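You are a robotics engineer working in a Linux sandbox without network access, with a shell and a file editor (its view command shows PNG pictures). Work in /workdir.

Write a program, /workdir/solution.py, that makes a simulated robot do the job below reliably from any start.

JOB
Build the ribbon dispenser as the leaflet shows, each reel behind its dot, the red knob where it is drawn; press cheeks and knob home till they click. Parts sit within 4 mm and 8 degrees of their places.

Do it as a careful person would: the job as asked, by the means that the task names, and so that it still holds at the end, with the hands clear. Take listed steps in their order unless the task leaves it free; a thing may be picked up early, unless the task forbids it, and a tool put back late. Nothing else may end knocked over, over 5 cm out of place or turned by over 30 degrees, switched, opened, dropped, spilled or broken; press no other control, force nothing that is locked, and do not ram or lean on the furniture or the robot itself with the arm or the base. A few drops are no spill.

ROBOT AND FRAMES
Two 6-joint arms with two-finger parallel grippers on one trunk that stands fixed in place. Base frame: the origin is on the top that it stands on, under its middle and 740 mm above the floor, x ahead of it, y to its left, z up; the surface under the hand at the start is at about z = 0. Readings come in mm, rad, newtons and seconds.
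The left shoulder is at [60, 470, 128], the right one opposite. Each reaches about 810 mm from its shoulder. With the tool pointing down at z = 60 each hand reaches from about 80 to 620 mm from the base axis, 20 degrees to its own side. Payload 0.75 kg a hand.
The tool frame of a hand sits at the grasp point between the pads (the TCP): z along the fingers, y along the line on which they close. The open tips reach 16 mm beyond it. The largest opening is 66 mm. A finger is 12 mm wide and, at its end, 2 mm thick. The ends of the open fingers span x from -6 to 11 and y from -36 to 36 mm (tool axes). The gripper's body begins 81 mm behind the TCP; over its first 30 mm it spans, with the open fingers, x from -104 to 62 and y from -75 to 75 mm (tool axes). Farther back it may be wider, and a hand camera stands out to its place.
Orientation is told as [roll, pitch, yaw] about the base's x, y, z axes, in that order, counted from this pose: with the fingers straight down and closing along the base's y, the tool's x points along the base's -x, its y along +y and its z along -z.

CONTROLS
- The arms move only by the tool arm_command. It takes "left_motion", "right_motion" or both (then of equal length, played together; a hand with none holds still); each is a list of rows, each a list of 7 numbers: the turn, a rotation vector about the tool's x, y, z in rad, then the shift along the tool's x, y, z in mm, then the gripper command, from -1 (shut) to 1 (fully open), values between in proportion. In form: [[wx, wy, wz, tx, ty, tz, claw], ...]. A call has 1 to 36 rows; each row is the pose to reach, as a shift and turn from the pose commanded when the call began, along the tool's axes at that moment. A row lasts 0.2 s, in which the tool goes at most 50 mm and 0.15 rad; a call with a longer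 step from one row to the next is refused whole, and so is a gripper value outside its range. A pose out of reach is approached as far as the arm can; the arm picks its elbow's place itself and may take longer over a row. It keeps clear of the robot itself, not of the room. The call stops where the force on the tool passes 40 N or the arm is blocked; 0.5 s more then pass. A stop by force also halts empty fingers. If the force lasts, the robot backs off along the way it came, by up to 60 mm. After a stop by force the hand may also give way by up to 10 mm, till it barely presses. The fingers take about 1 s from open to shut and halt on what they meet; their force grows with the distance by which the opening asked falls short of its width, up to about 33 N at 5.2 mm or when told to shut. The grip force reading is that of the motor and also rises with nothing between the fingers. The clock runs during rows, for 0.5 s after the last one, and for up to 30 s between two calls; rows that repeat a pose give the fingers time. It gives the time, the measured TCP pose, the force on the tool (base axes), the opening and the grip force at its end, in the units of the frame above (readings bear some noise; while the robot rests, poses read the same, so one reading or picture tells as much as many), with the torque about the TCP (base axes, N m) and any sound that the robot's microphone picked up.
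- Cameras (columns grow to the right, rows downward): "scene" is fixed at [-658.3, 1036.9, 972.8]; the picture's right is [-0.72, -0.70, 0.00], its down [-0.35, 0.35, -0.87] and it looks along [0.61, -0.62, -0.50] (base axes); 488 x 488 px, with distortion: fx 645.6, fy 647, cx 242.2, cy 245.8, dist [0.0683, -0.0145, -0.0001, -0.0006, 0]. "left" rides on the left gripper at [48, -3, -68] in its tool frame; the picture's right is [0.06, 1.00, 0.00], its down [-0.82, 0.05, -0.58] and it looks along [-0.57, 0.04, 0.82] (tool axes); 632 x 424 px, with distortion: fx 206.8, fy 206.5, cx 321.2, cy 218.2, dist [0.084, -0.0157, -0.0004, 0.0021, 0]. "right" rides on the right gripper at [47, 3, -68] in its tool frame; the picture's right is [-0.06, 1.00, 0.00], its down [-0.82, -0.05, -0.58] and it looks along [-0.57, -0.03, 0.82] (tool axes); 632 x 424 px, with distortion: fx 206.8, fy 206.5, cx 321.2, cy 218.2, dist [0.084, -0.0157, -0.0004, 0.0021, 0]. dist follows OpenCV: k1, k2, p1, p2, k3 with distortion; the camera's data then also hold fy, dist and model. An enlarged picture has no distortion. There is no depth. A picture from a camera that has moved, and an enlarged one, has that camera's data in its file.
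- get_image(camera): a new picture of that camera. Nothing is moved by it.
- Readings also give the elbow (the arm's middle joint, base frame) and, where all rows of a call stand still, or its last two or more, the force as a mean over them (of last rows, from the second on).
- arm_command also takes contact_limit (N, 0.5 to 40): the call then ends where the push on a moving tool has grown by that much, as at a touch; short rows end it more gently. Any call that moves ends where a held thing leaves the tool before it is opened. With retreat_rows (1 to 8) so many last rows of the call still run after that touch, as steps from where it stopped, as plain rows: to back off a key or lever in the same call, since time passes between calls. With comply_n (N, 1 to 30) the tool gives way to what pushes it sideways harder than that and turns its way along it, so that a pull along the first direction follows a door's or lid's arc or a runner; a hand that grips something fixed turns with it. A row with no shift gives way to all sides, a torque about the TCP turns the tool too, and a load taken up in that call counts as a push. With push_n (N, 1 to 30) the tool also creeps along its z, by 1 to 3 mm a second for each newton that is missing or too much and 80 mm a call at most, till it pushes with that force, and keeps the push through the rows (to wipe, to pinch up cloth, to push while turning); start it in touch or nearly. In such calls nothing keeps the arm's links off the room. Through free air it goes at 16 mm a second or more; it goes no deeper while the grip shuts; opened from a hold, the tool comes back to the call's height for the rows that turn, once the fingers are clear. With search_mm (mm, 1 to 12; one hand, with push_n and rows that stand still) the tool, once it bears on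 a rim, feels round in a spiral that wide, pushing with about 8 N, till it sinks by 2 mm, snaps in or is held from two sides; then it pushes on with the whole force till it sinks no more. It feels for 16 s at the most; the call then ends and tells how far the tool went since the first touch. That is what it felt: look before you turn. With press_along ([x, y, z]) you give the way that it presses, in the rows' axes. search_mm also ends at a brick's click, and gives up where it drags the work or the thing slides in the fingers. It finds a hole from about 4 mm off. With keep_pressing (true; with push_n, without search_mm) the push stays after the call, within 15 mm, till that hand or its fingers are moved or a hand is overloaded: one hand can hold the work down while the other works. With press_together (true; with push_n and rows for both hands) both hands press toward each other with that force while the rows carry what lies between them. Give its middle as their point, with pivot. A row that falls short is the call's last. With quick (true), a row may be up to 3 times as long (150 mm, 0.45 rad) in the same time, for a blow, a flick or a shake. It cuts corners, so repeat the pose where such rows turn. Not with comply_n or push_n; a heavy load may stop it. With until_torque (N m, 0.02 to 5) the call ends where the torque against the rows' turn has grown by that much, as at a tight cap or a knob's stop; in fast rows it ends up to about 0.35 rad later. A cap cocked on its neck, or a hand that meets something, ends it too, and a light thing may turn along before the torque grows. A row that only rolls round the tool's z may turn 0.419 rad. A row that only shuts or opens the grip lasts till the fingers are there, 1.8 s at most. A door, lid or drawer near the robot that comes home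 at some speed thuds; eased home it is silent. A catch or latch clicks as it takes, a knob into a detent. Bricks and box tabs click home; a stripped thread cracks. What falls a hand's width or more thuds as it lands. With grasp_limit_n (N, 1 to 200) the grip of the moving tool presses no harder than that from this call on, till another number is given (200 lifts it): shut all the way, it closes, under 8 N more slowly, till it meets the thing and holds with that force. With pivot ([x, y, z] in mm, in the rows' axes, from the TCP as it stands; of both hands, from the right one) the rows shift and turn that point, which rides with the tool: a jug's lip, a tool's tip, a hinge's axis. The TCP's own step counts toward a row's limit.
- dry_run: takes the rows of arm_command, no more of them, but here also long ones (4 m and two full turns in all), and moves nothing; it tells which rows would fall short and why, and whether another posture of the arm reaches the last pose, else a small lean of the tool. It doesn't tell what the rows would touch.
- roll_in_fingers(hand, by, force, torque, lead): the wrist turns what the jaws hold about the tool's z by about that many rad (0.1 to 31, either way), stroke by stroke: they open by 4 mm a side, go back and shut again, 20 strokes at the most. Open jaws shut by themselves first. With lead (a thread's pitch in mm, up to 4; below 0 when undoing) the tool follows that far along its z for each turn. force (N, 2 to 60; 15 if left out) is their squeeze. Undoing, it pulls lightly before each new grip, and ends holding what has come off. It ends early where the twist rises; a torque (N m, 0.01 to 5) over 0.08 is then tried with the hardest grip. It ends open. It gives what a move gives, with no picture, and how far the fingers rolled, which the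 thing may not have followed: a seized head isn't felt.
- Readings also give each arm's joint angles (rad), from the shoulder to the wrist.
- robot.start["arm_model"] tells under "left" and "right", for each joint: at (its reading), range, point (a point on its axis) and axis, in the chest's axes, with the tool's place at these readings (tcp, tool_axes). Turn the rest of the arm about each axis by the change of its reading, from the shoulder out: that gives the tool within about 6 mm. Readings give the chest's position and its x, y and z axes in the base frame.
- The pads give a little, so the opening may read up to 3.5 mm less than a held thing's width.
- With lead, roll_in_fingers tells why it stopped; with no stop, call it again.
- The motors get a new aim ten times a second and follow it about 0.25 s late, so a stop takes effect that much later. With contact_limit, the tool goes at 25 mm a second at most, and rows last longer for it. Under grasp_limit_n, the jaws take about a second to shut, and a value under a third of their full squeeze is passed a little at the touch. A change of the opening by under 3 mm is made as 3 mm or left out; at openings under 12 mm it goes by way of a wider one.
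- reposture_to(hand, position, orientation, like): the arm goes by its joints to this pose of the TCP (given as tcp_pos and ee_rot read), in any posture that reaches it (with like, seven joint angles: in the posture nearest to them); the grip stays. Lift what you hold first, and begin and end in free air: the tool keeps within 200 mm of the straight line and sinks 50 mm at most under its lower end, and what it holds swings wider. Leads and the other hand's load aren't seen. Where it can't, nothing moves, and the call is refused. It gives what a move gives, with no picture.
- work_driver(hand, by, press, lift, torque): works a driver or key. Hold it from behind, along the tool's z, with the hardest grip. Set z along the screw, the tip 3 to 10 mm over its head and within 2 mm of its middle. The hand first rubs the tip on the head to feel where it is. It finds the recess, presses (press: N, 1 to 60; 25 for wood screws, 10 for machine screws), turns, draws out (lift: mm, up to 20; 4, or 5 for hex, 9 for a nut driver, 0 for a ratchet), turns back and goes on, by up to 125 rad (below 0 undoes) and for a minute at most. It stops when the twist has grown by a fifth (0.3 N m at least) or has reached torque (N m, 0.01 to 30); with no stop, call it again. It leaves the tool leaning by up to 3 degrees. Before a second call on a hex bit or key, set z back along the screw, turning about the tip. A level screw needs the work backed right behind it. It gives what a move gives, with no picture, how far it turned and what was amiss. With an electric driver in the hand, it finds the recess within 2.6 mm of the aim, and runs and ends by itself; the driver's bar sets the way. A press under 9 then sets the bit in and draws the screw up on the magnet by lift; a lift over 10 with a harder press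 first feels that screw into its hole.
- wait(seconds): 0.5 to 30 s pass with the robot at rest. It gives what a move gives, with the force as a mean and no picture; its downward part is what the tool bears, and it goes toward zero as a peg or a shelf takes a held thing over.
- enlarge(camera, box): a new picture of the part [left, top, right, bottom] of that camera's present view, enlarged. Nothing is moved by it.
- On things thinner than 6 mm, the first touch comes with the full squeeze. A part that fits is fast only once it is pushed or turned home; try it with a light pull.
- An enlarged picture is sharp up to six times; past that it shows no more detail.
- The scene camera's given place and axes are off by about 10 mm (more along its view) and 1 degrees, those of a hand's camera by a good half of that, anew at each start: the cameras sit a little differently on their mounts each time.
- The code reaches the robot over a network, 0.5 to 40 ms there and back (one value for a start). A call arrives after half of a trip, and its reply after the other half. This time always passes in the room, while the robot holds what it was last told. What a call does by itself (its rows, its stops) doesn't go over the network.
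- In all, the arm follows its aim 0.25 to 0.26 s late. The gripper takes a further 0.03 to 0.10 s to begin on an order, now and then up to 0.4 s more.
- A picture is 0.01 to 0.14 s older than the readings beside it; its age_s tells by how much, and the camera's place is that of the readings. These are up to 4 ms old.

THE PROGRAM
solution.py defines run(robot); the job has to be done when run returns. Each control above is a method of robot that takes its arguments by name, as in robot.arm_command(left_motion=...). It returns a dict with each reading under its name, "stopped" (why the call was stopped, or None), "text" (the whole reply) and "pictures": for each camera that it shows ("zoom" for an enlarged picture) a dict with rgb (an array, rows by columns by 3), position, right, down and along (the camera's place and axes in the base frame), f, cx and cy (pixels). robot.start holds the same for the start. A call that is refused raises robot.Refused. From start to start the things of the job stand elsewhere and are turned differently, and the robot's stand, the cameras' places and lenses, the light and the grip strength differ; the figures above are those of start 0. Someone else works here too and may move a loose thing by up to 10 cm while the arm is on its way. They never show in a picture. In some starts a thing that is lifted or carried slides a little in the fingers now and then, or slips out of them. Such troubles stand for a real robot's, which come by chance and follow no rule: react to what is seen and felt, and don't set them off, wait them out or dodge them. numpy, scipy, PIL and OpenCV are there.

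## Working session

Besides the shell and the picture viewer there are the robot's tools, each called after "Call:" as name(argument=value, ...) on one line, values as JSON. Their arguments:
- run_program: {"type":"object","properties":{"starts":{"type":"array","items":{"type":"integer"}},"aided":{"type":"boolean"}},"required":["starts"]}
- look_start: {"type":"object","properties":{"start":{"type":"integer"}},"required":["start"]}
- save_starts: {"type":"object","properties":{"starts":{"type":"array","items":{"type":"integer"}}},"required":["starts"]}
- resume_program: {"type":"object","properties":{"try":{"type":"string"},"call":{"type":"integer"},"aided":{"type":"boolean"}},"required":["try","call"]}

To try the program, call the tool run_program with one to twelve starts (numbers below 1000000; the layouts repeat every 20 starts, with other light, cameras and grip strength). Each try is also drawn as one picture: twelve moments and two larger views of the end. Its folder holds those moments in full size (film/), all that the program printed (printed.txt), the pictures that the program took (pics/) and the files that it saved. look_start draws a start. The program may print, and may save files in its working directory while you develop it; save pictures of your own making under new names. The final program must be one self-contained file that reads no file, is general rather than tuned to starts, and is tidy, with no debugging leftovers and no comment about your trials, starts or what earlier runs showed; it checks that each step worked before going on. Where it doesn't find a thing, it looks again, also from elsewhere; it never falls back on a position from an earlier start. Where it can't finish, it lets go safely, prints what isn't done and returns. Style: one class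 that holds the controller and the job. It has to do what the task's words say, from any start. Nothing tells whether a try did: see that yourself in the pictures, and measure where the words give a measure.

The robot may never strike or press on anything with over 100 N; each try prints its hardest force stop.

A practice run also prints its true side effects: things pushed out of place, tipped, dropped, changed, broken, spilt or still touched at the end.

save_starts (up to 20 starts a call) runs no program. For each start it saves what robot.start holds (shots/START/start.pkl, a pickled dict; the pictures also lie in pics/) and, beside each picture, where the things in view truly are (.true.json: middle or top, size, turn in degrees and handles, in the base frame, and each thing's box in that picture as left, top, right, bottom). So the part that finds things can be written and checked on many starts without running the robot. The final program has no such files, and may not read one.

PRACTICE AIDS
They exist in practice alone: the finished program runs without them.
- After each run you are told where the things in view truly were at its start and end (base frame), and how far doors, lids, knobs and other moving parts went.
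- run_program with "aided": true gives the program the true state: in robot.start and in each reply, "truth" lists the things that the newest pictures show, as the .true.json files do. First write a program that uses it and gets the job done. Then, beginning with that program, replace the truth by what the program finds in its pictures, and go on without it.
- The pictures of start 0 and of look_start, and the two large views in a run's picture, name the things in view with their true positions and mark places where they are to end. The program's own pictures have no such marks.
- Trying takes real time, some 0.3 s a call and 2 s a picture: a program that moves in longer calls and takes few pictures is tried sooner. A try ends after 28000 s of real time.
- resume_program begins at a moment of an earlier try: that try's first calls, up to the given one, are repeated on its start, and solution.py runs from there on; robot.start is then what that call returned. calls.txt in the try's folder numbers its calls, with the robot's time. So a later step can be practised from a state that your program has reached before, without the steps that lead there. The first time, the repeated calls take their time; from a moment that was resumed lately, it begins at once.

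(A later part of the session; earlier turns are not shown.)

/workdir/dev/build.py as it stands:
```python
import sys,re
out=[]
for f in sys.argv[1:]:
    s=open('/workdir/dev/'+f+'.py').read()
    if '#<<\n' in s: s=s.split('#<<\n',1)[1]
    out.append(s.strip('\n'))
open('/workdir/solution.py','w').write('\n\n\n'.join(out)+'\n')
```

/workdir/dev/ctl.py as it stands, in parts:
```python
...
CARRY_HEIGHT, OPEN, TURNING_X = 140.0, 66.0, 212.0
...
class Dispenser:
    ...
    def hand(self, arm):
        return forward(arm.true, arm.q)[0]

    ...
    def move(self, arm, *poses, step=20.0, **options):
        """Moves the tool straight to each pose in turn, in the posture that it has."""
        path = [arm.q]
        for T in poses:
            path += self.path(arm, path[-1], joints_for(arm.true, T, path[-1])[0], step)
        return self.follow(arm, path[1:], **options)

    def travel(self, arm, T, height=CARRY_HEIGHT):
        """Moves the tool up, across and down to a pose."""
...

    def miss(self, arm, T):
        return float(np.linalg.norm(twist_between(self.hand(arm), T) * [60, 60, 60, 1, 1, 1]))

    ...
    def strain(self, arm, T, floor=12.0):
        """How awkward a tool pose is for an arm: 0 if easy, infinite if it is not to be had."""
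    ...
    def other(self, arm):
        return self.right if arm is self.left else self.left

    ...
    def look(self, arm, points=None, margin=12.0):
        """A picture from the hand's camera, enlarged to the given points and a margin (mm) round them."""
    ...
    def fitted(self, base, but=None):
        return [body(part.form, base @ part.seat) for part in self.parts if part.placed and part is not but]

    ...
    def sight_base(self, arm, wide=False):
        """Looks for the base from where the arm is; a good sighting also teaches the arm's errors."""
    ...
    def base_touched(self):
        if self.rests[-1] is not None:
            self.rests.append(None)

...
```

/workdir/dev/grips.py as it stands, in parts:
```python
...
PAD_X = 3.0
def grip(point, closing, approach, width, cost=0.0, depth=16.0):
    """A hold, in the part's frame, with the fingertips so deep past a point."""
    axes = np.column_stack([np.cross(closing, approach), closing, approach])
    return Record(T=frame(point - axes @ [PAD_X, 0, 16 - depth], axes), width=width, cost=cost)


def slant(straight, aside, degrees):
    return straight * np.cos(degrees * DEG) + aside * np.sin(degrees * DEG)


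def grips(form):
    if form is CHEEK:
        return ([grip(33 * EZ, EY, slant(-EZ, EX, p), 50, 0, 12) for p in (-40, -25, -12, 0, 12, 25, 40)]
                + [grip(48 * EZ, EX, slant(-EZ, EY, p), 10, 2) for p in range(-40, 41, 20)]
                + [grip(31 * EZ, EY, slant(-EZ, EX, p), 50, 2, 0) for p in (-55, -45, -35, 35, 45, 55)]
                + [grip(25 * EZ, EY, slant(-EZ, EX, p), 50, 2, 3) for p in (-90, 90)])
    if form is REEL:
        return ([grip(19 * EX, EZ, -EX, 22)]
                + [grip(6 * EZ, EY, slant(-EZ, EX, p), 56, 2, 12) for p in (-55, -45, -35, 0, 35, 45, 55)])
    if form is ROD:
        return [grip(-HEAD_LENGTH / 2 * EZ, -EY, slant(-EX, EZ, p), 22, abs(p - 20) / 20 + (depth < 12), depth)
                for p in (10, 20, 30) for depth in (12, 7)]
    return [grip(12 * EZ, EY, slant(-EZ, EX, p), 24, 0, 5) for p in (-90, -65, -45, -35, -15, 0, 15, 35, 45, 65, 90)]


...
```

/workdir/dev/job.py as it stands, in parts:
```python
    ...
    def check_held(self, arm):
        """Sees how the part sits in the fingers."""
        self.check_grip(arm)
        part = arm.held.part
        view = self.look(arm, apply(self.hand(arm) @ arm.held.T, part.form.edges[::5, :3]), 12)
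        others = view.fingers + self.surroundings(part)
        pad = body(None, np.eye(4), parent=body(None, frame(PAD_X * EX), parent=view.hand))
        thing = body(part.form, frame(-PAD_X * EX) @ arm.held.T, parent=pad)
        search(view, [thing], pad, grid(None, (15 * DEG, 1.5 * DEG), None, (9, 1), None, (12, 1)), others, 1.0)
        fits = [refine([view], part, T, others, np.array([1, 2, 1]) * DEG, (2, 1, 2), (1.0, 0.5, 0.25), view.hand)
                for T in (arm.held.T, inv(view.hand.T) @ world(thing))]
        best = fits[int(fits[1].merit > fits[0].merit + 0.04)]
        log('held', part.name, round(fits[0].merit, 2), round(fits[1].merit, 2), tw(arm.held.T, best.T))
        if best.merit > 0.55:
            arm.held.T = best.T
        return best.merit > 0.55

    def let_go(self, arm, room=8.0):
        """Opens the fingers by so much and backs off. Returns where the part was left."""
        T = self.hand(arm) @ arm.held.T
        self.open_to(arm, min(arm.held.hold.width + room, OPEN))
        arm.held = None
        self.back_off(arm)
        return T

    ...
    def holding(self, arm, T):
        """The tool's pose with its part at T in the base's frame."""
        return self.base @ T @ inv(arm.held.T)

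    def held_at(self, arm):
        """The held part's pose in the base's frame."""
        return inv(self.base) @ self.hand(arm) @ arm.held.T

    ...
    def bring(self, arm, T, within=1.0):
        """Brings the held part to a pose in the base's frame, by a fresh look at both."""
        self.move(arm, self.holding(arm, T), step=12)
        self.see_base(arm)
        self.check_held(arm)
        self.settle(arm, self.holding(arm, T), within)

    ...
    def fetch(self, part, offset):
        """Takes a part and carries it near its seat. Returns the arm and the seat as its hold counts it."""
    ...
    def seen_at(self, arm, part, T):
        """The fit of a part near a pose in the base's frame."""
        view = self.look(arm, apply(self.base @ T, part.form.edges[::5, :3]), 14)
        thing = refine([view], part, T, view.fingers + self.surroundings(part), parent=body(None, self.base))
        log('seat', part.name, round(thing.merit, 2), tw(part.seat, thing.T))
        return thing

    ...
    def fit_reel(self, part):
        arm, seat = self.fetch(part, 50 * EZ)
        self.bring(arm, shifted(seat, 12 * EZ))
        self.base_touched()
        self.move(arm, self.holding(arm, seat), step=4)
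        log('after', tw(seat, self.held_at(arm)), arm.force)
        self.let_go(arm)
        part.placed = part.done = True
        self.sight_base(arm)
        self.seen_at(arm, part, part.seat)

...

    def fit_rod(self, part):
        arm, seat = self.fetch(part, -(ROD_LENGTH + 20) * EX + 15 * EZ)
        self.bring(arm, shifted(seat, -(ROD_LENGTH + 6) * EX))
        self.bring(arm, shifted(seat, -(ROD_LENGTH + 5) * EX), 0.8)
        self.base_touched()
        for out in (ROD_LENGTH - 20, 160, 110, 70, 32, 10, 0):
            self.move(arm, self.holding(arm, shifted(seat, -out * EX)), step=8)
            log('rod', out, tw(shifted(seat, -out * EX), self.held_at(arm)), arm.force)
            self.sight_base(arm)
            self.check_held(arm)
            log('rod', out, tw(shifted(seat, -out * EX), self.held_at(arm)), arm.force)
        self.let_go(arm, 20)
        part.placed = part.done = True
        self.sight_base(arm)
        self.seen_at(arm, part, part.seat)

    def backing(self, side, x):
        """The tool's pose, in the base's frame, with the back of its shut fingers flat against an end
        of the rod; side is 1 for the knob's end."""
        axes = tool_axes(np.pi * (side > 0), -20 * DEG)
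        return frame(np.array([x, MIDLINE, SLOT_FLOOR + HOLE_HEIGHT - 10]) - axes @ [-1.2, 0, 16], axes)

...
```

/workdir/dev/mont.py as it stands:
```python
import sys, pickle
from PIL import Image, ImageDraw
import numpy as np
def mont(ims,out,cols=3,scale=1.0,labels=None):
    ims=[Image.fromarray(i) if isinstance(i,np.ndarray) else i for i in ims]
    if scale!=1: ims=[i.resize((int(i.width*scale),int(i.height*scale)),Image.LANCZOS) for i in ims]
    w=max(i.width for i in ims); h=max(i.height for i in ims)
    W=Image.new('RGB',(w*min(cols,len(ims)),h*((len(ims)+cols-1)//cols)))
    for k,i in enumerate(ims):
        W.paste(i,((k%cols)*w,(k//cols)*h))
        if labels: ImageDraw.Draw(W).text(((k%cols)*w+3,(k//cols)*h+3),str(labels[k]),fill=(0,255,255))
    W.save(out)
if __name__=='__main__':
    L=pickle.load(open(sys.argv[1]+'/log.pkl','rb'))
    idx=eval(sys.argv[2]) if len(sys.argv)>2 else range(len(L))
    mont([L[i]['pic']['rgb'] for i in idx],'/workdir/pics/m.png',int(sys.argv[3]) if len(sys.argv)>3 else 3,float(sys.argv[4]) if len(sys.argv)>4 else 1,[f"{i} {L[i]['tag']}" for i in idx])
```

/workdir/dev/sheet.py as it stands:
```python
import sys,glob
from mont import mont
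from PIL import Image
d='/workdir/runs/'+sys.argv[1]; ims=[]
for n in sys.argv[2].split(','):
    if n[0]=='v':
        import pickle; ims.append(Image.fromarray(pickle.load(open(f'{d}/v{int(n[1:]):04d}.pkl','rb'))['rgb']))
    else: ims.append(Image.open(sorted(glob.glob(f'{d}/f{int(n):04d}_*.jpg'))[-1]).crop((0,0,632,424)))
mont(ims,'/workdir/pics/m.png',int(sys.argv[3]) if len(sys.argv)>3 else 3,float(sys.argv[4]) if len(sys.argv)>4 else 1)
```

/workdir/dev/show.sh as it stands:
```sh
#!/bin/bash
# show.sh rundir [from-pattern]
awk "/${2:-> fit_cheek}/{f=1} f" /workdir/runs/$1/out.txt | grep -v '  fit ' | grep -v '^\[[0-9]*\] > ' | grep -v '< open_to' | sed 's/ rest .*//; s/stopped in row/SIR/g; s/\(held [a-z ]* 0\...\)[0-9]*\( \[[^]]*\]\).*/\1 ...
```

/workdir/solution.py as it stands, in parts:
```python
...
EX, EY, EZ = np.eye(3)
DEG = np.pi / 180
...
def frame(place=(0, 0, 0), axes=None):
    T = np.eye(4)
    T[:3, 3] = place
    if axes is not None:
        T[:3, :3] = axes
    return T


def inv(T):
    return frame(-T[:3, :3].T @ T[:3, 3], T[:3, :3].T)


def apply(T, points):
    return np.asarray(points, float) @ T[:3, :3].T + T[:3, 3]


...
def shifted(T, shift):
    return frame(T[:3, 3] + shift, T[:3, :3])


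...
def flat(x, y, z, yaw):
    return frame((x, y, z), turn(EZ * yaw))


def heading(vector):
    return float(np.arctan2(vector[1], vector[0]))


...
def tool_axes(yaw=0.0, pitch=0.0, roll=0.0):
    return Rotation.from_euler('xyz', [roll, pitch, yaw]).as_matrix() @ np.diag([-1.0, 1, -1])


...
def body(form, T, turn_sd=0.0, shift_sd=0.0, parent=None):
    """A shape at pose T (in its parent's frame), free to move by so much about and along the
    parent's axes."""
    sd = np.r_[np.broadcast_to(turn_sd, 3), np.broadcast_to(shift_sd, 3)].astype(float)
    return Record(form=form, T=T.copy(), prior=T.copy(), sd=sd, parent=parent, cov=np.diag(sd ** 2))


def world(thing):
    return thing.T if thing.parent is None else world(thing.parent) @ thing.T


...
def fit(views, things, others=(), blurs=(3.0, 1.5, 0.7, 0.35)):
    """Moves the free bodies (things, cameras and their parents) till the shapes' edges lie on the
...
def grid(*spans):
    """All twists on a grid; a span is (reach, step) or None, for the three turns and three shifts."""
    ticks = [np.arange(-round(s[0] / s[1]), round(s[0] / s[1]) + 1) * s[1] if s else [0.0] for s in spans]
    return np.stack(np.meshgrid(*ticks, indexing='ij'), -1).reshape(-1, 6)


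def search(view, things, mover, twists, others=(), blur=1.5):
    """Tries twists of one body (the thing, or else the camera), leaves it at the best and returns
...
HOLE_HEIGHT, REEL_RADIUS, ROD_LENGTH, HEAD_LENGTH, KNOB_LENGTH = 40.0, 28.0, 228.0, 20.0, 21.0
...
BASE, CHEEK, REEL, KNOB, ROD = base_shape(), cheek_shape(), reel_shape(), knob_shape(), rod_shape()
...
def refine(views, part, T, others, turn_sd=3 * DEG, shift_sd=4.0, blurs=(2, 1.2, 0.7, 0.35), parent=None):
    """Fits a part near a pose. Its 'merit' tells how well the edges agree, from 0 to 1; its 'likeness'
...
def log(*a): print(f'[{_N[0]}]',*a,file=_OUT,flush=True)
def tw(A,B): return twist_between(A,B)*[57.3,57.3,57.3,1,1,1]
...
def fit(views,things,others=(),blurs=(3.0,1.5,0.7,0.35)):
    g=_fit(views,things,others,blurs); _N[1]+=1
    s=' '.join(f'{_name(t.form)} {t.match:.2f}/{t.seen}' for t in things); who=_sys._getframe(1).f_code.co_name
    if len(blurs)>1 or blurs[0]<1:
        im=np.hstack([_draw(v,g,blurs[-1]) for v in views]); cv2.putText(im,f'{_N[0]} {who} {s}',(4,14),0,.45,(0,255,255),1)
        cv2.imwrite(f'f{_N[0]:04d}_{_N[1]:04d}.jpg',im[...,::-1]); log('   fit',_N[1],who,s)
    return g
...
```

Call:
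run_program(starts=[10,13])

```text
start 10: the program ran to its end; ended at 979 s after 685 calls; force stops 0; side effects: none; picture: runs/018_start10/film.png
truly, at the start (base frame, mm): dispenser base middle [240.0, -81.0, 14.0], turned 102.0 degrees; satin reel middle [421.0, -318.0, 36.0], turned 180.0 degrees; satin reel middle [421.0, -206.0, 36.0], turned 180.0 degrees; satin reel middle [421.0, -374.0, 36.0], turned 180.0 degrees; satin reel middle [421.0, -262.0, 36.0], turned 180.0 degrees; dispenser rod middle [384.0, 41.0, 27.0], turned 0.0 degrees; end cheek middle [463.0, 20.0, 39.0], turned -90.0 degrees; end cheek middle [463.0, -55.0, 39.0], turned -90.0 degrees; rod knob middle [483.0, 167.0, 19.0], turned -48.0 degrees; parts board middle [430.0, 40.0, 14.0], turned -90.0 degrees; reel rack middle [420.0, -290.0, 8.0], turned -90.0 degrees; dispenser leaflet middle [620.0, -256.0, 133.0], turned -92.0 degrees; teal t-shirt middle [331.0, 423.0, 36.0], its own corners (two of the hem, then the upper outer ends) [[335.0, 344.0, 5.0], [327.0, 416.0, 5.0], [429.0, 472.0, 5.0], [254.0, 368.0, 5.0]], the middle of its top edge [354.0, 507.0, 9.0], 20% lying open; washing tub middle [340.0, 420.0, 35.0], turned 0.0 degrees
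truly, at the end (base frame, mm): dispenser base middle [252.0, -86.0, 14.0], turned -91.0 degrees; satin reel middle [421.0, -318.0, 36.0], turned 180.0 degrees; satin reel middle [421.0, -206.0, 36.0], turned 180.0 degrees; satin reel middle [421.0, -374.0, 36.0], turned 180.0 degrees; satin reel middle [421.0, -262.0, 36.0], turned 180.0 degrees; dispenser rod middle [384.0, 41.0, 27.0], turned 0.0 degrees; end cheek middle [254.0, 1.0, 51.0], turned -92.0 degrees; end cheek middle [463.0, -55.0, 39.0], turned -90.0 degrees; rod knob middle [483.0, 167.0, 19.0], turned -48.0 degrees; teal t-shirt middle [331.0, 423.0, 36.0], its own corners (two of the hem, then the upper outer ends) [[335.0, 344.0, 5.0], [327.0, 416.0, 5.0], [429.0, 472.0, 5.0], [254.0, 368.0, 5.0]], the middle of its top edge [354.0, 507.0, 9.0], 20% lying open; washing tub middle [340.0, 420.0, 35.0], turned 0.0 degrees; reel rack middle [420.0, -290.0, 8.0], turned -90.0 degrees; checked napkin middle [309.0, -734.0, 20.0], its own corners [[237.0, -685.0, 1.0], [278.0, -793.0, 1.0], [277.0, -770.0, 38.0], [365.0, -613.0, 3.0]], 22% lying open; dispenser leaflet middle [620.0, -256.0, 133.0], turned -92.0 degrees
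Not done: ['pink cheek', 'purple cheek', 'pink reel', 'yellow reel', 'teal reel', 'purple reel', 'rod', 'knob']

start 13: the program ran to its end; ended at 1207 s after 648 calls; force stops 4, the hardest at 42 N; side effects: none; picture: runs/018_start13/film.png
truly, at the start (base frame, mm): dispenser base middle [253.0, -42.0, 14.0], turned -102.0 degrees; satin reel middle [421.0, -218.0, 36.0], turned 180.0 degrees; satin reel middle [421.0, -106.0, 36.0], turned 180.0 degrees; satin reel middle [421.0, -274.0, 36.0], turned 180.0 degrees; satin reel middle [421.0, -162.0, 36.0], turned 180.0 degrees; dispenser rod middle [384.0, 141.0, 27.0], turned 0.0 degrees; end cheek middle [463.0, 120.0, 39.0], turned -90.0 degrees; end cheek middle [463.0, 45.0, 39.0], turned -90.0 degrees; rod knob middle [461.0, 222.0, 19.0], turned 75.0 degrees; parts board middle [430.0, 140.0, 14.0], turned -90.0 degrees; reel rack middle [420.0, -190.0, 8.0], turned -90.0 degrees; dispenser leaflet middle [623.0, -50.0, 133.0], turned -88.0 degrees; teal t-shirt middle [331.0, 523.0, 36.0], its own corners (two of the hem, then the upper outer ends) [[335.0, 444.0, 5.0], [327.0, 516.0, 5.0], [429.0, 572.0, 5.0], [254.0, 468.0, 5.0]], the middle of its top edge [354.0, 607.0, 9.0], 20% lying open; washing tub middle [340.0, 520.0, 35.0], turned 0.0 degrees
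truly, at the end (base frame, mm): dispenser base middle [248.0, -37.0, 14.0], turned -91.0 degrees; satin reel middle [244.0, 29.0, 53.0], turned -170.0 degrees; satin reel middle [234.0, -15.0, 56.0], turned -19.0 degrees; satin reel middle [211.0, -88.0, 54.0], turned -15.0 degrees; satin reel middle [204.0, -114.0, 55.0], turned -23.0 degrees; dispenser rod middle [234.0, -5.0, 53.0], turned -20.0 degrees; end cheek middle [253.0, 65.0, 39.0], turned 89.0 degrees; end cheek middle [250.0, -139.0, 39.0], turned -91.0 degrees; rod knob middle [249.0, -179.0, 11.0], turned -131.0 degrees; teal t-shirt middle [331.0, 523.0, 36.0], its own corners (two of the hem, then the upper outer ends) [[335.0, 444.0, 5.0], [327.0, 516.0, 5.0], [429.0, 572.0, 5.0], [254.0, 468.0, 5.0]], the middle of its top edge [354.0, 607.0, 9.0], 20% lying open; washing tub middle [340.0, 520.0, 35.0], turned 0.0 degrees; checked napkin middle [309.0, -634.0, 20.0], its own corners [[237.0, -585.0, 1.0], [278.0, -693.0, 1.0], [277.0, -670.0, 38.0], [365.0, -513.0, 3.0]], 22% lying open; reel rack middle [420.0, -190.0, 8.0], turned -90.0 degrees; parts board middle [429.0, 140.0, 14.0], turned -90.0 degrees
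Setback: the knob is not to be seen.
Setback: the knob is not to be seen.
Setback: the knob is not to be seen.
Setback: the knob is not to be seen.
Setback: the base is not to be seen.
Setback: the knob is not to be seen.
Setback: the knob is not to be seen.
Setback: the knob is not to be seen.
Setback: the knob is not to be seen.
Not done: ['knob']
```

```bash
cd /workdir/dev; ./show.sh 018_start10 'station|carry_base' 200 | grep -v 'resight\|settle' | head -40; echo; ./show.sh 018_start13 '> fit_reel' 200 | grep -v 'resight\|settle' | head -120
```

```text
[31] < sight_base right True (230.4,-78.0,-0.2) z[-0. -0. 1.] yaw 101.9
[33] < sight_base right True (230.2,-77.7,0.0) z[ 0. -0. 1.] yaw 101.9
[37] < sight_base right True (230.3,-78.0,0.0) z[ 0. -0. 1.] yaw 101.9
[51] < sight_base right True (241.5,-82.6,-0.0) z[ 0. -0. 1.] yaw -90.8
[54] < sight_base left True (244.5,-84.6,0.1) z[ 0. -0. 1.] yaw -91.2
[56] < sight_base left True (246.1,-85.4,0.1) z[ 0. -0. 1.] yaw -91.5
[58] < sight_base left True (246.6,-85.9,0.1) z[ 0. -0. 1.] yaw -91.6
[60] < sight_base left True (246.5,-86.6,-0.2) z[0. 0. 1.] yaw -91.5
[63] < sight_base left True (246.8,-86.3,-0.1) z[ 0. -0. 1.] yaw -91.5
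[66] < sight_base left True (246.8,-86.3,-0.1) z[0. 0. 1.] yaw -91.7
[71] plan pink cheek True 0.37 left 50 (461.1,20.5,41.3) z[-0.01 -0.41 -0.91] yaw -91.0 (253.5,20.0,43.2) z[-0.01 -0.42 -0.91] yaw -91.6
[85] held pink cheek 0.93 0.93 [ 0.15 0.17 -0.31 0.32 -0.01 -0.63]
[87] < sight_base left True (246.6,-86.4,0.2) z[-0. 0. 1.] yaw -91.5
[88] held pink cheek 0.85 0.9 [ 0.06 -4.85 -0.09 -5.72 0.01 -0.53]
[90] < sight_base left True (246.6,-86.5,0.2) z[-0. 0. 1.] yaw -91.6
[91] held pink cheek 0.7 0.82 [ 0.22 0.09 -0.29 0.16 0.07 -0.03]
[95] >> arm_command {'push_n': 10, 'press_along': [-0.4876286454560028, -0.0037874282326423765, 0.8730429310853656], 'search_mm': 3} None the left tool went since the first touch: [0.4, -1.3, -1.7]
[96] < sight_base left True (246.6,-86.6,0.1) z[-0. 0. 1.] yaw -91.5
[97] held pink cheek 0.62 0.77 [ -0.14 -8.64 -0.17 -12.19 -0.33 -4.06]
[97] entered False [ 0.51 7.41 1.94 -6.7 4.63 5.71] [ 3. -0.3 6.8]
[101] < sight_base left True (246.5,-86.3,-0.1) z[-0. -0. 1.] yaw -91.4
[102] held pink cheek 0.7 0.89 [ 0.29 -10.35 -1.44 -6.96 -1.23 -11.48]
[109] >> arm_command {'push_n': 10, 'press_along': [-0.7452174725326087, -0.0016451584092398543, 0.6668194748850089], 'search_mm': 3} SIR 3 (left hand): it sank and bears again, or is held from two si
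[110] < sight_base left True (246.4,-87.1,-0.1) z[ 0. -0. 1.] yaw -91.8
[111] held pink cheek 0.6 0.9 [ 0.62 -9.12 0.13 -7.61 0.77 -14.46]
[111] entered True [ 1.11 7.26 0.07 -13.92 -0.48 5.82] [ 1. -0.3 0.3]
[114] < sight_base left True (247.2,-87.1,-0.1) z[ 0. -0. 1.] yaw -91.8
[115] seat pink cheek 0.34 [ 1.68 -4.87 2.51 1.05 -0.08 -2.67]
[119] < sight_base right True (246.9,-87.1,-0.1) z[ 0. -0. 1.] yaw -91.8
[120] seat pink cheek 0.44 [-0.61 4.42 0.52 -2.99 2.25 0.04]
[129] thumb right 5 [ 0.01 0.26 0.02 -0.56 -0.23 2.5 ] [1. 1. 1.6]
[130] thumb right 10 [-0.11 -0.14 0.08 0.45 -0.3 -1.94] [0.3 0. 1.1]
[131] thumb right 15 [ -0.5 -1.46 0.02 3.57 -1.04 -10.76] [-1.6 -0.6 0.1]
[134] < sight_base right True (246.9,-86.9,-0.2) z[ 0.01 -0. 1. ] yaw -91.8
[135] seat pink cheek 0.47 [-1.28 7.53 0.47 -6.11 3.9 -2.58]
[137] < sight_base right True (246.6,-87.0,-0.1) z[ 0.01 -0. 1. ] yaw -91.8
[138] seat pink cheek 0.45 [-1.31 7.5 0.49 -6.04 3.73 -2.62]
[145] thumb right 5 [ 0.13 0.29 -0.02 -0.62 0.69 3.82] [-0.4 -0.7 -0.1]
[146] thumb right 10 [-0.15 -0.4 -0.03 2.22 -0.63 -2.78] [-0.7 -2.4 -0.2]
[147] thumb right 15 [-0.55 -1.2 -0.07 3.62 -1.19 -7.66] [-0.4 -1. 0.7]

[165] plan pink reel True 0.0 right 22 (416.5,-213.3,57.0) z[-0. 0. -1.] yaw -179.7 (246.4,36.5,66.8) z[-0. -0. -1.] yaw -179.9
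[179] held pink reel 0.93 0.95 [-0.8 0. -0.09 -0.63 0.08 0.15]
[181] < sight_base right True (239.9,-26.6,-0.1) z[0. 0. 1.] yaw -89.8
[182] held pink reel 0.91 0.91 [ 0. 0. 0. 0.01 -0.02 0.05]
[184] < sight_base right True (239.9,-26.8,-0.1) z[0.01 0. 1. ] yaw -89.9
[185] held pink reel 0.92 0.94 [-0.13 -0. -0.05 0.05 0.05 -0.17]
[189] after [ 0.13 0.01 -0.04 0.75 -0.86 3.76] [-0.3 0.4 -2.2]
[192] < sight_base right True (239.9,-26.7,-0.1) z[ 0. -0. 1.] yaw -89.8
[193] seat pink reel 0.95 [0. 0.2 0.11 0.92 0.85 0.83]
[193] plan yellow reel True 0.1 right 22 (416.2,-101.3,56.4) z[-0. 0. -1.] yaw -179.7 (249.6,-5.7,66.1) z[-0.17 0. -0.98] yaw -179.8
[206] held yellow reel 0.89 0.92 [ 0.17 0. -0.17 -0.89 -0.07 0.39]
[208] < sight_base right True (240.0,-26.6,-0.2) z[0. 0. 1.] yaw -89.9
[209] held yellow reel 0.9 0.91 [0.02 0. 0.07 0.01 0.01 0.05]
[211] < sight_base right True (239.8,-26.8,-0.5) z[ 0. -0. 1.] yaw -89.9
[212] held yellow reel 0.88 0.89 [-0.04 0. -0.02 -0.01 0. -0.03]
[216] after [ 0.18 -0.13 -0.05 0.74 -0.15 2.3 ] [-1.3 -1.8 -2. ]
[219] < sight_base right True (240.1,-26.6,0.0) z[-0. -0. 1.] yaw -89.9
[220] seat yellow reel 0.95 [ 0. 0.08 -0.23 0.84 -1.03 0.95]
[220] plan teal reel True 0.1 right 22 (416.9,-269.1,56.7) z[-0. 0. -1.] yaw -179.7 (249.9,-47.6,66.2) z[-0.17 -0. -0.98] yaw -179.9
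[233] held teal reel 0.91 0.94 [ 0.12 0. -0.06 0.8 -0.05 0.5 ]
[235] < sight_base right True (239.8,-26.6,-0.3) z[0. 0. 1.] yaw -89.9
[236] held teal reel 0.9 0.91 [ 0.07 0. 0.05 0.04 -0.02 0.06]
[238] < sight_base right True (239.9,-26.5,0.1) z[-0. 0. 1.] yaw -89.9
[239] held teal reel 0.92 0.9 [-0.04 0.01 -0.03 0.03 -0.01 0.03]
[244] after [ 0.32 0.57 0.16 -1. 0.05 4.33] [-0.3 -0.6 -0.6]
[247] < sight_base right True (240.1,-26.7,0.2) z[-0. 0. 1.] yaw -89.9
[248] seat teal reel 0.94 [-0. 0.06 0.03 -0.89 -1.08 0.81]
[248] plan purple reel True 0.1 right 22 (416.6,-157.2,56.0) z[-0. 0. -1.] yaw -179.7 (249.9,-89.6,66.4) z[-0.17 -0. -0.98] yaw -179.9
[258] held purple reel 0.91 0.92 [ 0.72 -0. -0.01 0.15 -0.16 0.05]
[260] < sight_base right True (240.1,-26.5,0.3) z[-0. 0. 1.] yaw -89.9
[261] held purple reel 0.91 0.93 [ 0.14 -0.01 0.1 0.06 -0.06 -0.04]
[263] < sight_base right True (240.0,-26.6,0.4) z[-0.01 -0. 1. ] yaw -89.9
[264] held purple reel 0.92 0.93 [ 0.04 0.01 -0.02 0.01 -0.01 0.06]
[271] after [-0. 0.25 -0. -1.22 -0.12 3.41] [ 0.4 -1.6 0.1]
[274] < sight_base right True (240.0,-26.3,-0.1) z[-0.01 0. 1. ] yaw -89.9
[275] seat purple reel 0.94 [-0. 0.04 0.16 -0.73 -0.79 0.59]
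[282] plan rod True 1.48 left 22 (377.8,255.5,38.4) z[ 0. -0.34 -0.94] yaw 90.2 (243.0,91.1,57.3) z[ 0.01 -0.34 -0.94] yaw 90.0
[295] held rod 0.89 0.88 [ 0.05 0.03 0.13 0.77 0.02 -0.37]
[297] < sight_base left True (240.1,-27.8,-0.4) z[0. 0. 1.] yaw -90.0
[298] held rod 0.97 0.97 [-0.01 0.06 -0.02 0.19 -0.02 -0.3 ]
[300] < sight_base left True (240.0,-27.9,-0.2) z[0. 0. 1.] yaw -89.9
[301] held rod 0.97 0.97 [-0.01 -0.04 -0.01 0.03 -0. -0.06]
[307] < sight_base left True (240.1,-28.1,-0.5) z[0. 0. 1.] yaw -90.0
[308] held rod 0.96 0.96 [-0.01 0.09 -0.03 0.02 0. 0.01]
[315] rod 208.0 [-0.09 0.21 0.06 -1.97 -1.02 -1. ] [-1.3 1.1 -0.3]
[316] < sight_base left True (240.1,-27.5,-0.1) z[0. 0. 1.] yaw -89.9
[317] held rod 0.95 0.95 [-0.04 -0.6 -0.12 -0.04 0. -0.1 ]
[317] rod 208.0 [-0.06 -0.32 0.15 -0.86 -1.55 -0.98] [-1.3 1.1 -0.3]
[318] rod 160 [-0.41 0.28 0.21 -1.97 -0.47 -1.35] [-1. -0.6 -0.4]
[319] < sight_base left True (240.0,-26.7,0.3) z[0. 0. 1.] yaw -89.8
[320] held rod 0.98 0.98 [-0.04 -0.67 -0.12 -0.03 0.02 -0.11]
[320] rod 160 [-0.35 -0.37 0.21 -0.79 -0.77 -1.28] [-1. -0.6 -0.4]
[321] rod 110 [-0.75 0.22 0.24 -1.86 -0.49 -2.5 ] [-0.1 0.2 -0.8]
[322] < sight_base left True (240.0,-26.6,0.1) z[0. 0. 1.] yaw -89.7
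[323] held rod 0.96 0.96 [-0.02 -0.6 -0.05 0.02 -0. -0.09]
[323] rod 110 [-0.74 -0.33 0.3 -1.51 -1.08 -1.87] [-0.1 0.2 -0.8]
[324] rod 70 [-0.56 0.32 0.22 -0.69 0.13 -3.26] [0.4 0.5 0.1]
[325] < sight_base left False 
[326] held rod 0.96 0.96 [-0.01 -1.22 -0.03 0. 0.01 -0.28]
[326] rod 70 [-0.51 -0.8 0.31 -0.72 -0.79 -2.72] [0.4 0.5 0.1]
[327] rod 32 [ -0.63 1.69 0.44 -11. 3.08 -6.96] [-0.5 6.3 -0.2]
[328] < sight_base left False 
[329] held rod 0.94 0.95 [ 0.06 -5.67 0.29 0.01 -0.04 -0.91]
[329] rod 32 [ -0.57 -3.93 0.18 -10.75 2.21 -5.67] [-0.5 6.3 -0.2]
[330] rod 10 [-0.36 1.2 0.53 -8.02 2.66 -4.76] [-1. 6.6 1.2]
[331] < sight_base left False 
[332] held rod 0.94 0.94 [ 0.02 -3.79 0.12 -0. 0.01 -0.84]
[332] rod 10 [-0.33 -2.61 0.33 -7.69 1.73 -3.45] [-1. 6.6 1.2]
[333] rod 0 [ -0.66 2.02 0.4 -13.3 5.29 -5.12] [-0.7 12.4 3.2]
[334] < sight_base left False 
[335] held rod 0.89 0.91 [ 0.03 -4.46 0.32 0.62 -0.03 -1.35]
[335] rod 0 [ -0.62 -2.4 0.08 -13.65 4.52 -4.09] [-0.7 12.4 3.2]
[338] < sight_base left True (241.6,-35.5,0.1) z[ 0. -0. 1.] yaw -90.7
[339] seat rod 0.31 [ 0.01 0.02 -0.7 -2.82 5.77 0.69]
[342] plan knob False 4.23 left 24 (458.4,223.5,30.8) z[ 0.02 0.01 -1. ] yaw 180.0 (325.0,40.0,23.0) z[ 0. 0. -1.] yaw 180.0
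[356] held knob 0.88 0.88 [-0.17 -0.02 -0. 0.61 0.03 0.18]
[358] held knob 0.91 0.91 [-0.08 0.04 -0. -0.01 0.02 0.04]
[365] plan knob True 1.23 right 24 (325.0,31.8,19.3) z[-0.2 0.54 -0.82] yaw 110.0 (245.1,-162.9,56.7) z[-0.09 0.82 -0.56] yaw -104.9
[376] held knob 0.93 0.93 [ 0.04 -0.38 0.03 -0.39 -0.01 -0.27]
[379] < sight_base right True (241.6,-33.8,0.4) z[ 0. -0. 1.] yaw -90.5
[380] held knob 0.91 0.91 [ 0.11 -0.35 0.08 -0.04 -0.05 -0.05]
[382] < sight_base left True (241.5,-36.0,0.0) z[0. 0. 1.] yaw -90.8
[383] seat rod 0.2 [ 0. -1.06 0.14 -4.19 1.5 -2.72]
[389] >> arm_command {} SIR 4 (left hand): the force on the tool passed its limit at 42 N (the readings are from after the stop); the commanded pose is now the measured one SIR 4 (left hand): the forc
[391] >> arm_command {} SIR 4 (left hand): the force on the tool passed its limit at 42 N (the readings are from after the stop); the commanded pose is now the measured one SIR 4 (left hand): the forc
[393] >> arm_command {} SIR 7 (left hand): the force on the tool passed its limit at 42 N (the readings are from after the stop); the commanded pose is now the measured one SIR 7 (left hand): the forc
[395] < sight_base right True (241.6,-35.2,0.1) z[ 0. -0. 1.] yaw -90.6
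[396] held knob 0.79 0.79 [ 0.07 -0.08 0.05 -0.01 -0.01 -0.03]
[404] >> arm_command {} SIR 6 (left hand): the force on the tool passed its limit at 41 N (the readings are from after the stop); the commanded pose is now the measured one SIR 6 (left hand): the forc
[404] knob 4 [ 0.1 0.24 -0.19 2.5 0.13 0.91] [-0.4 -0.2 0.6] [ 1.12 -1.3 1.3 -4.49 10.76 13.35] [-2.2 5.8 8.5]
[406] < sight_base right True (241.7,-35.1,0.2) z[ 0. -0. 1.] yaw -90.7
[407] held knob 0.86 0.86 [ 0.05 -0.05 0.03 0.02 -0.02 -0.06]
[407] knob end [ 0.25 0.01 -0.33 2.93 0.84 0.22]
[413] < sight_base right True (241.1,-35.0,0.4) z[-0. -0.01 1. ] yaw -90.4
[414] seat knob 0.11 [-0. 0.03 0.4 2.29 0.72 -5.1 ]
[414] !! fetch knob the knob is not to be seen
[414] !! fit_knob knob the knob is not to be seen
[414] SETBACK the knob is not to be seen
[423] < sight_base left False 
[424] < sight_base left False 
[426] < sight_base left False 
[427] < sight_base left False 
[429] < sight_base left False 
[430] < sight_base left False 
[432] < sight_base left False 
[433] < sight_base left False 
[436] < sight_base right False 
[439] < sight_base left False 
[442] < sight_base right True (242.0,-36.9,0.3) z[-0.01 -0. 1. ] yaw -90.5
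[442] !! fetch knob the knob is not to be seen
[442] !! fit_knob knob the knob is not to be seen
[442] SETBACK the knob is not to be seen
[446] < sight_base right False 
[447] < sight_base right False 
[449] < sight_base right False 
[450] < sight_base right False 
[452] < sight_base right False 
[453] < sight_base right False 
[455] < sight_base right False 
[456] < sight_base right False 
```

```bash
cd /workdir/dev; grep '^\[32[2-8]\] *fit' ../runs/018_start13/out.txt; python3 sheet.py 018_start13 307,308,322,325,326,329 3
```

```text
[322]    fit 170 fit_base BASE 0.95/99
[323]    fit 171 refine ROD 0.99/156
[323]    fit 172 refine ROD 0.99/156
[325]    fit 173 fit_base BASE 0.95/40
[326]    fit 174 refine ROD 0.99/116
[326]    fit 175 refine ROD 0.99/116
[328]    fit 176 fit_base BASE 0.45/11
```

View /workdir/pics/m.png

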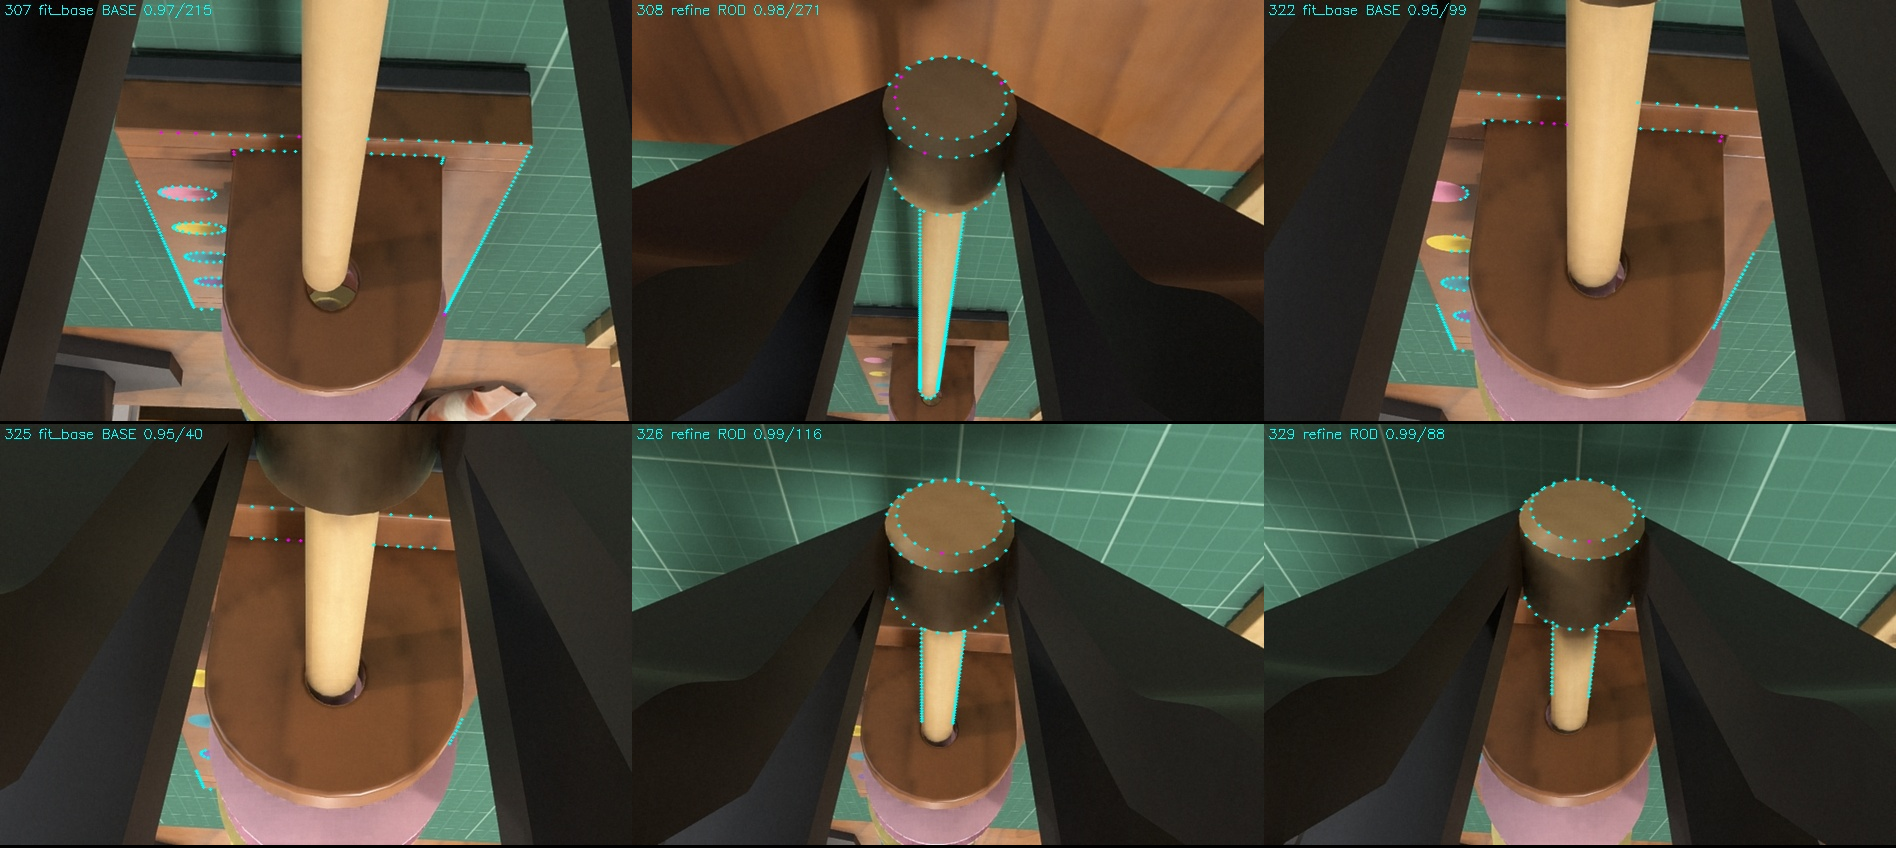

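```bash
cd /workdir/dev; python3 - <<'E'
s=open('grips.py').read()
old=s[s.index("        return ([grip(33 * EZ"):s.index("    if form is REEL:")]
s=s.replace(old,'''        return ([grip(33 * EZ, EY, slant(-EZ, EX, p), 50, 1.5 * (p < 0), 12) for p in (-12, 0, 12, 25, 40)]
                + [grip(48 * EZ, EX, slant(-EZ, EY, p), 10, 3) for p in range(-40, 41, 20)]
                + [grip(31 * EZ, EY, slant(-EZ, EX, p), 50, 2, 0) for p in (35, 45, 55)]
                + [grip(25 * EZ, EY, slant(-EZ, EX, p), 50, 2, 3) for p in (-90, 90)])
''')
open('grips.py','w').write(s)

s=open('ctl.py').read()
s=s.replace('''    def miss(self, arm, T):''','''    def creep(self, arm, T):
        """Moves the tool to a pose nearby, and corrects the next aim by what it has missed."""
        went = self.move(arm, T, step=6)
        if went:
            arm.bias = np.clip(arm.bias + 0.55 * np.clip(arm.goal - arm.q, -0.008, 0.008), -0.05, 0.05)
        return went

    def miss(self, arm, T):''')
open('ctl.py','w').write(s)

s=open('job.py').read()
old=s[s.index("        pad = body(None, np.eye(4)"):s.index("    def let_go(")]
s=s.replace(old,'''        spread = (np.array([1, 2, 1]) * DEG, (2, 1, 2), (1.0, 0.5, 0.25), view.hand)
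        thing = refine([view], part, arm.held.T, others, *spread)
        if thing.merit < 0.8:
            pad = body(None, np.eye(4), parent=body(None, frame(PAD_X * EX), parent=view.hand))
            slid = body(part.form, frame(-PAD_X * EX) @ arm.held.T, parent=pad)
            search(view, [slid], pad, grid(None, (21 * DEG, 1.5 * DEG), None, (10, 1), None, (12, 1)), others, 1.0)
            slid = refine([view], part, inv(view.hand.T) @ world(slid), others, *spread)
            thing = slid if slid.merit > thing.merit + 0.12 else thing
        log('held', part.name, round(thing.merit, 2), tw(arm.held.T, thing.T))
        if thing.merit > 0.55:
            arm.held.T = thing.T
        return thing.merit > 0.55

''')
old=s[s.index("    def fit_rod("):s.index("    def backing(")]
s=s.replace(old,'''    def stand_by(self, arm):
        """Puts a hand beside the base, where its camera looks between the reels at the purple end."""
        ways = [self.base @ frame((x, side * 72, 55), tool_axes(side * -90 * DEG, lean * DEG))
                for side in (-1, 1) for x in (55, 80) for lean in (0, 12)]
        arm.opening = OPEN
        self.travel(arm, min(ways, key=lambda T: self.strain(arm, T) + 0.5 * (1 + T[2, 2])))

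    def watch(self, arm, guess):
        """The base's pose and a view of it, from a hand that stands by."""
        view = self.look(arm, apply(guess, [(x, y, z) for x in (-10, 125) for y, z in ((-48, 20), (3, 65))]), 0)
        base = body(BASE, guess, np.array([0.3, 0.3, 1.5]) * DEG, (5, 5, 1))
        fit([view], [base], view.fingers + self.fitted(guess), (2.5, 1.5, 0.7, 0.35))
        return base, view

    def fit_rod(self, part):
        arm, seat = self.fetch(part, -(ROD_LENGTH + 22) * EX + 15 * EZ)
        helper, out = self.other(arm), ROD_LENGTH + 22
        self.stand_by(helper)
        self.bring(arm, shifted(seat, -out * EX))
        seen = self.watch(helper, self.base)[0].T
        self.base_touched()
        while out > 0:
            out = max(0, out - (9 if out > ROD_LENGTH or out < 50 else 16))
            self.creep(arm, self.holding(arm, shifted(seat, -out * EX)))
            log('rod', out, tw(shifted(seat, -out * EX), self.held_at(arm)), arm.force)
            base, view = self.watch(helper, seen)
            if out > 200:
                self.sight_base(arm)
            elif base.match > 0.7:
                moved = inv(seen) @ base.T
                self.base = self.base @ flat(*moved[:2, 3], 0, heading(moved[:3, 0]))
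            log('   base', round(base.match, 2), base.seen, tw(np.eye(4), inv(seen) @ base.T))
            seen = base.T
            self.check_held(arm)
            if out < 100:
                thing = refine([view], part, self.held_at(arm), view.fingers + self.fitted(seen), np.array([0.1, 1, 0.2]) * DEG, (2, 0.5, 1), parent=body(None, seen))
                log('   tip', round(thing.merit, 2), thing.seen, apply(thing.T, ROD_LENGTH * EZ), apply(self.held_at(arm), ROD_LENGTH * EZ))
        self.let_go(arm, 20)
        part.placed = part.done = True
        self.sight_base(arm)
        if self.seen_at(arm, part, part.seat).merit < 0.6:
            raise RuntimeError('rod')

''')
s=s.replace("self.move(arm, self.holding(arm, seat), step=4)\n        log('after'","self.move(arm, self.holding(arm, shifted(seat, -2 * EZ)), step=4)\n        log('after'")
open('job.py','w').write(s)
E
python3 build.py geom kin fit shapes find grips ctl job devtail e5; python3 -m py_compile ../solution.py && echo ok
```

```text
ok
```

Call:
run_program(starts=[10,13])

```text
start 10: the program ran to its end; ended at 486 s after 257 calls; force stops 0; side effects: ribbon cheek is still touched; picture: runs/019_start10/film.png
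truly, at the start (base frame, mm): dispenser base middle [240.0, -81.0, 14.0], turned 102.0 degrees; satin reel middle [421.0, -318.0, 36.0], turned 180.0 degrees; satin reel middle [421.0, -206.0, 36.0], turned 180.0 degrees; satin reel middle [421.0, -374.0, 36.0], turned 180.0 degrees; satin reel middle [421.0, -262.0, 36.0], turned 180.0 degrees; dispenser rod middle [384.0, 41.0, 27.0], turned 0.0 degrees; end cheek middle [463.0, 20.0, 39.0], turned -90.0 degrees; end cheek middle [463.0, -55.0, 39.0], turned -90.0 degrees; rod knob middle [483.0, 167.0, 19.0], turned -48.0 degrees; parts board middle [430.0, 40.0, 14.0], turned -90.0 degrees; reel rack middle [420.0, -290.0, 8.0], turned -90.0 degrees; dispenser leaflet middle [620.0, -256.0, 133.0], turned -92.0 degrees; teal t-shirt middle [331.0, 423.0, 36.0], its own corners (two of the hem, then the upper outer ends) [[335.0, 344.0, 5.0], [327.0, 416.0, 5.0], [429.0, 472.0, 5.0], [254.0, 368.0, 5.0]], the middle of its top edge [354.0, 507.0, 9.0], 20% lying open; washing tub middle [340.0, 420.0, 35.0], turned 0.0 degrees
truly, at the end (base frame, mm): dispenser base middle [252.0, -84.0, 14.0], turned -91.0 degrees; satin reel middle [421.0, -318.0, 36.0], turned 180.0 degrees; satin reel middle [421.0, -206.0, 36.0], turned 180.0 degrees; satin reel middle [421.0, -374.0, 36.0], turned 180.0 degrees; satin reel middle [421.0, -262.0, 36.0], turned 180.0 degrees; dispenser rod middle [384.0, 41.0, 27.0], turned 0.0 degrees; end cheek middle [257.0, 18.0, 39.0], turned -91.0 degrees; end cheek middle [239.0, -400.0, 209.0], turned -179.0 degrees; rod knob middle [483.0, 167.0, 19.0], turned -48.0 degrees; teal t-shirt middle [331.0, 423.0, 36.0], its own corners (two of the hem, then the upper outer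 ends) [[335.0, 344.0, 5.0], [327.0, 416.0, 5.0], [429.0, 472.0, 5.0], [254.0, 368.0, 5.0]], the middle of its top edge [354.0, 507.0, 9.0], 20% lying open; washing tub middle [340.0, 420.0, 35.0], turned 0.0 degrees; reel rack middle [420.0, -290.0, 8.0], turned -90.0 degrees; checked napkin middle [309.0, -734.0, 20.0], its own corners [[237.0, -685.0, 1.0], [278.0, -793.0, 1.0], [277.0, -770.0, 38.0], [365.0, -613.0, 3.0]], 22% lying open; dispenser leaflet middle [620.0, -256.0, 133.0], turned -92.0 degrees
Setback: the base is not where it was.
Setback: the base is not where it was.
Setback: the base is not where it was.
Setback: the base is not where it was.
Setback: the base is not where it was.
Setback: the base is not where it was.
Setback: the base is not where it was.
Setback: the base is not where it was.
Setback: the base is not where it was.
Not done: ['purple cheek', 'pink reel', 'yellow reel', 'teal reel', 'purple reel', 'rod', 'knob']

start 13: the program ran to its end; ended at 737 s after 361 calls; force stops 0; side effects: none; picture: runs/019_start13/film.png
truly, at the start (base frame, mm): dispenser base middle [253.0, -42.0, 14.0], turned -102.0 degrees; satin reel middle [421.0, -218.0, 36.0], turned 180.0 degrees; satin reel middle [421.0, -106.0, 36.0], turned 180.0 degrees; satin reel middle [421.0, -274.0, 36.0], turned 180.0 degrees; satin reel middle [421.0, -162.0, 36.0], turned 180.0 degrees; dispenser rod middle [384.0, 141.0, 27.0], turned 0.0 degrees; end cheek middle [463.0, 120.0, 39.0], turned -90.0 degrees; end cheek middle [463.0, 45.0, 39.0], turned -90.0 degrees; rod knob middle [461.0, 222.0, 19.0], turned 75.0 degrees; parts board middle [430.0, 140.0, 14.0], turned -90.0 degrees; reel rack middle [420.0, -190.0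, 8.0], turned -90.0 degrees; dispenser leaflet middle [623.0, -50.0, 133.0], turned -88.0 degrees; teal t-shirt middle [331.0, 523.0, 36.0], its own corners (two of the hem, then the upper outer ends) [[335.0, 444.0, 5.0], [327.0, 516.0, 5.0], [429.0, 572.0, 5.0], [254.0, 468.0, 5.0]], the middle of its top edge [354.0, 607.0, 9.0], 20% lying open; washing tub middle [340.0, 520.0, 35.0], turned 0.0 degrees
truly, at the end (base frame, mm): dispenser base middle [246.0, -29.0, 14.0], turned -90.0 degrees; satin reel middle [421.0, -218.0, 36.0], turned 180.0 degrees; satin reel middle [421.0, -106.0, 36.0], turned 180.0 degrees; satin reel middle [421.0, -274.0, 36.0], turned 180.0 degrees; satin reel middle [421.0, -162.0, 36.0], turned 180.0 degrees; dispenser rod middle [383.0, 144.0, 27.0], turned 1.0 degrees; end cheek middle [243.0, 156.0, 25.0], turned -89.0 degrees; end cheek middle [463.0, 48.0, 39.0], turned -90.0 degrees; rod knob middle [460.0, 225.0, 19.0], turned 75.0 degrees; teal t-shirt middle [331.0, 523.0, 36.0], its own corners (two of the hem, then the upper outer ends) [[335.0, 444.0, 5.0], [327.0, 516.0, 5.0], [429.0, 572.0, 5.0], [254.0, 468.0, 5.0]], the middle of its top edge [354.0, 607.0, 9.0], 20% lying open; washing tub middle [340.0, 520.0, 35.0], turned 0.0 degrees; checked napkin middle [309.0, -634.0, 20.0], its own corners [[237.0, -585.0, 1.0], [278.0, -693.0, 1.0], [277.0, -670.0, 38.0], [365.0, -513.0, 3.0]], 22% lying open; reel rack middle [420.0, -190.0, 8.0], turned -90.0 degrees; parts board middle [429.0, 142.0, 14.0], turned -89.0 degrees
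Setback: the pink cheek does not go into its slot.
Setback: the pink cheek does not go into its slot.
Setback: the pink cheek does not go into its slot.
Setback: the pink cheek does not go into its slot.
Setback: the pink cheek is not where it was.
Setback: the left arm was stopped on its way.
Setback: the left arm was stopped on its way.
Setback: the left arm was stopped on its way.
Setback: the left arm was stopped on its way.
Not done: ['pink cheek', 'purple cheek', 'pink reel', 'yellow reel', 'teal reel', 'purple reel', 'rod', 'knob']
```

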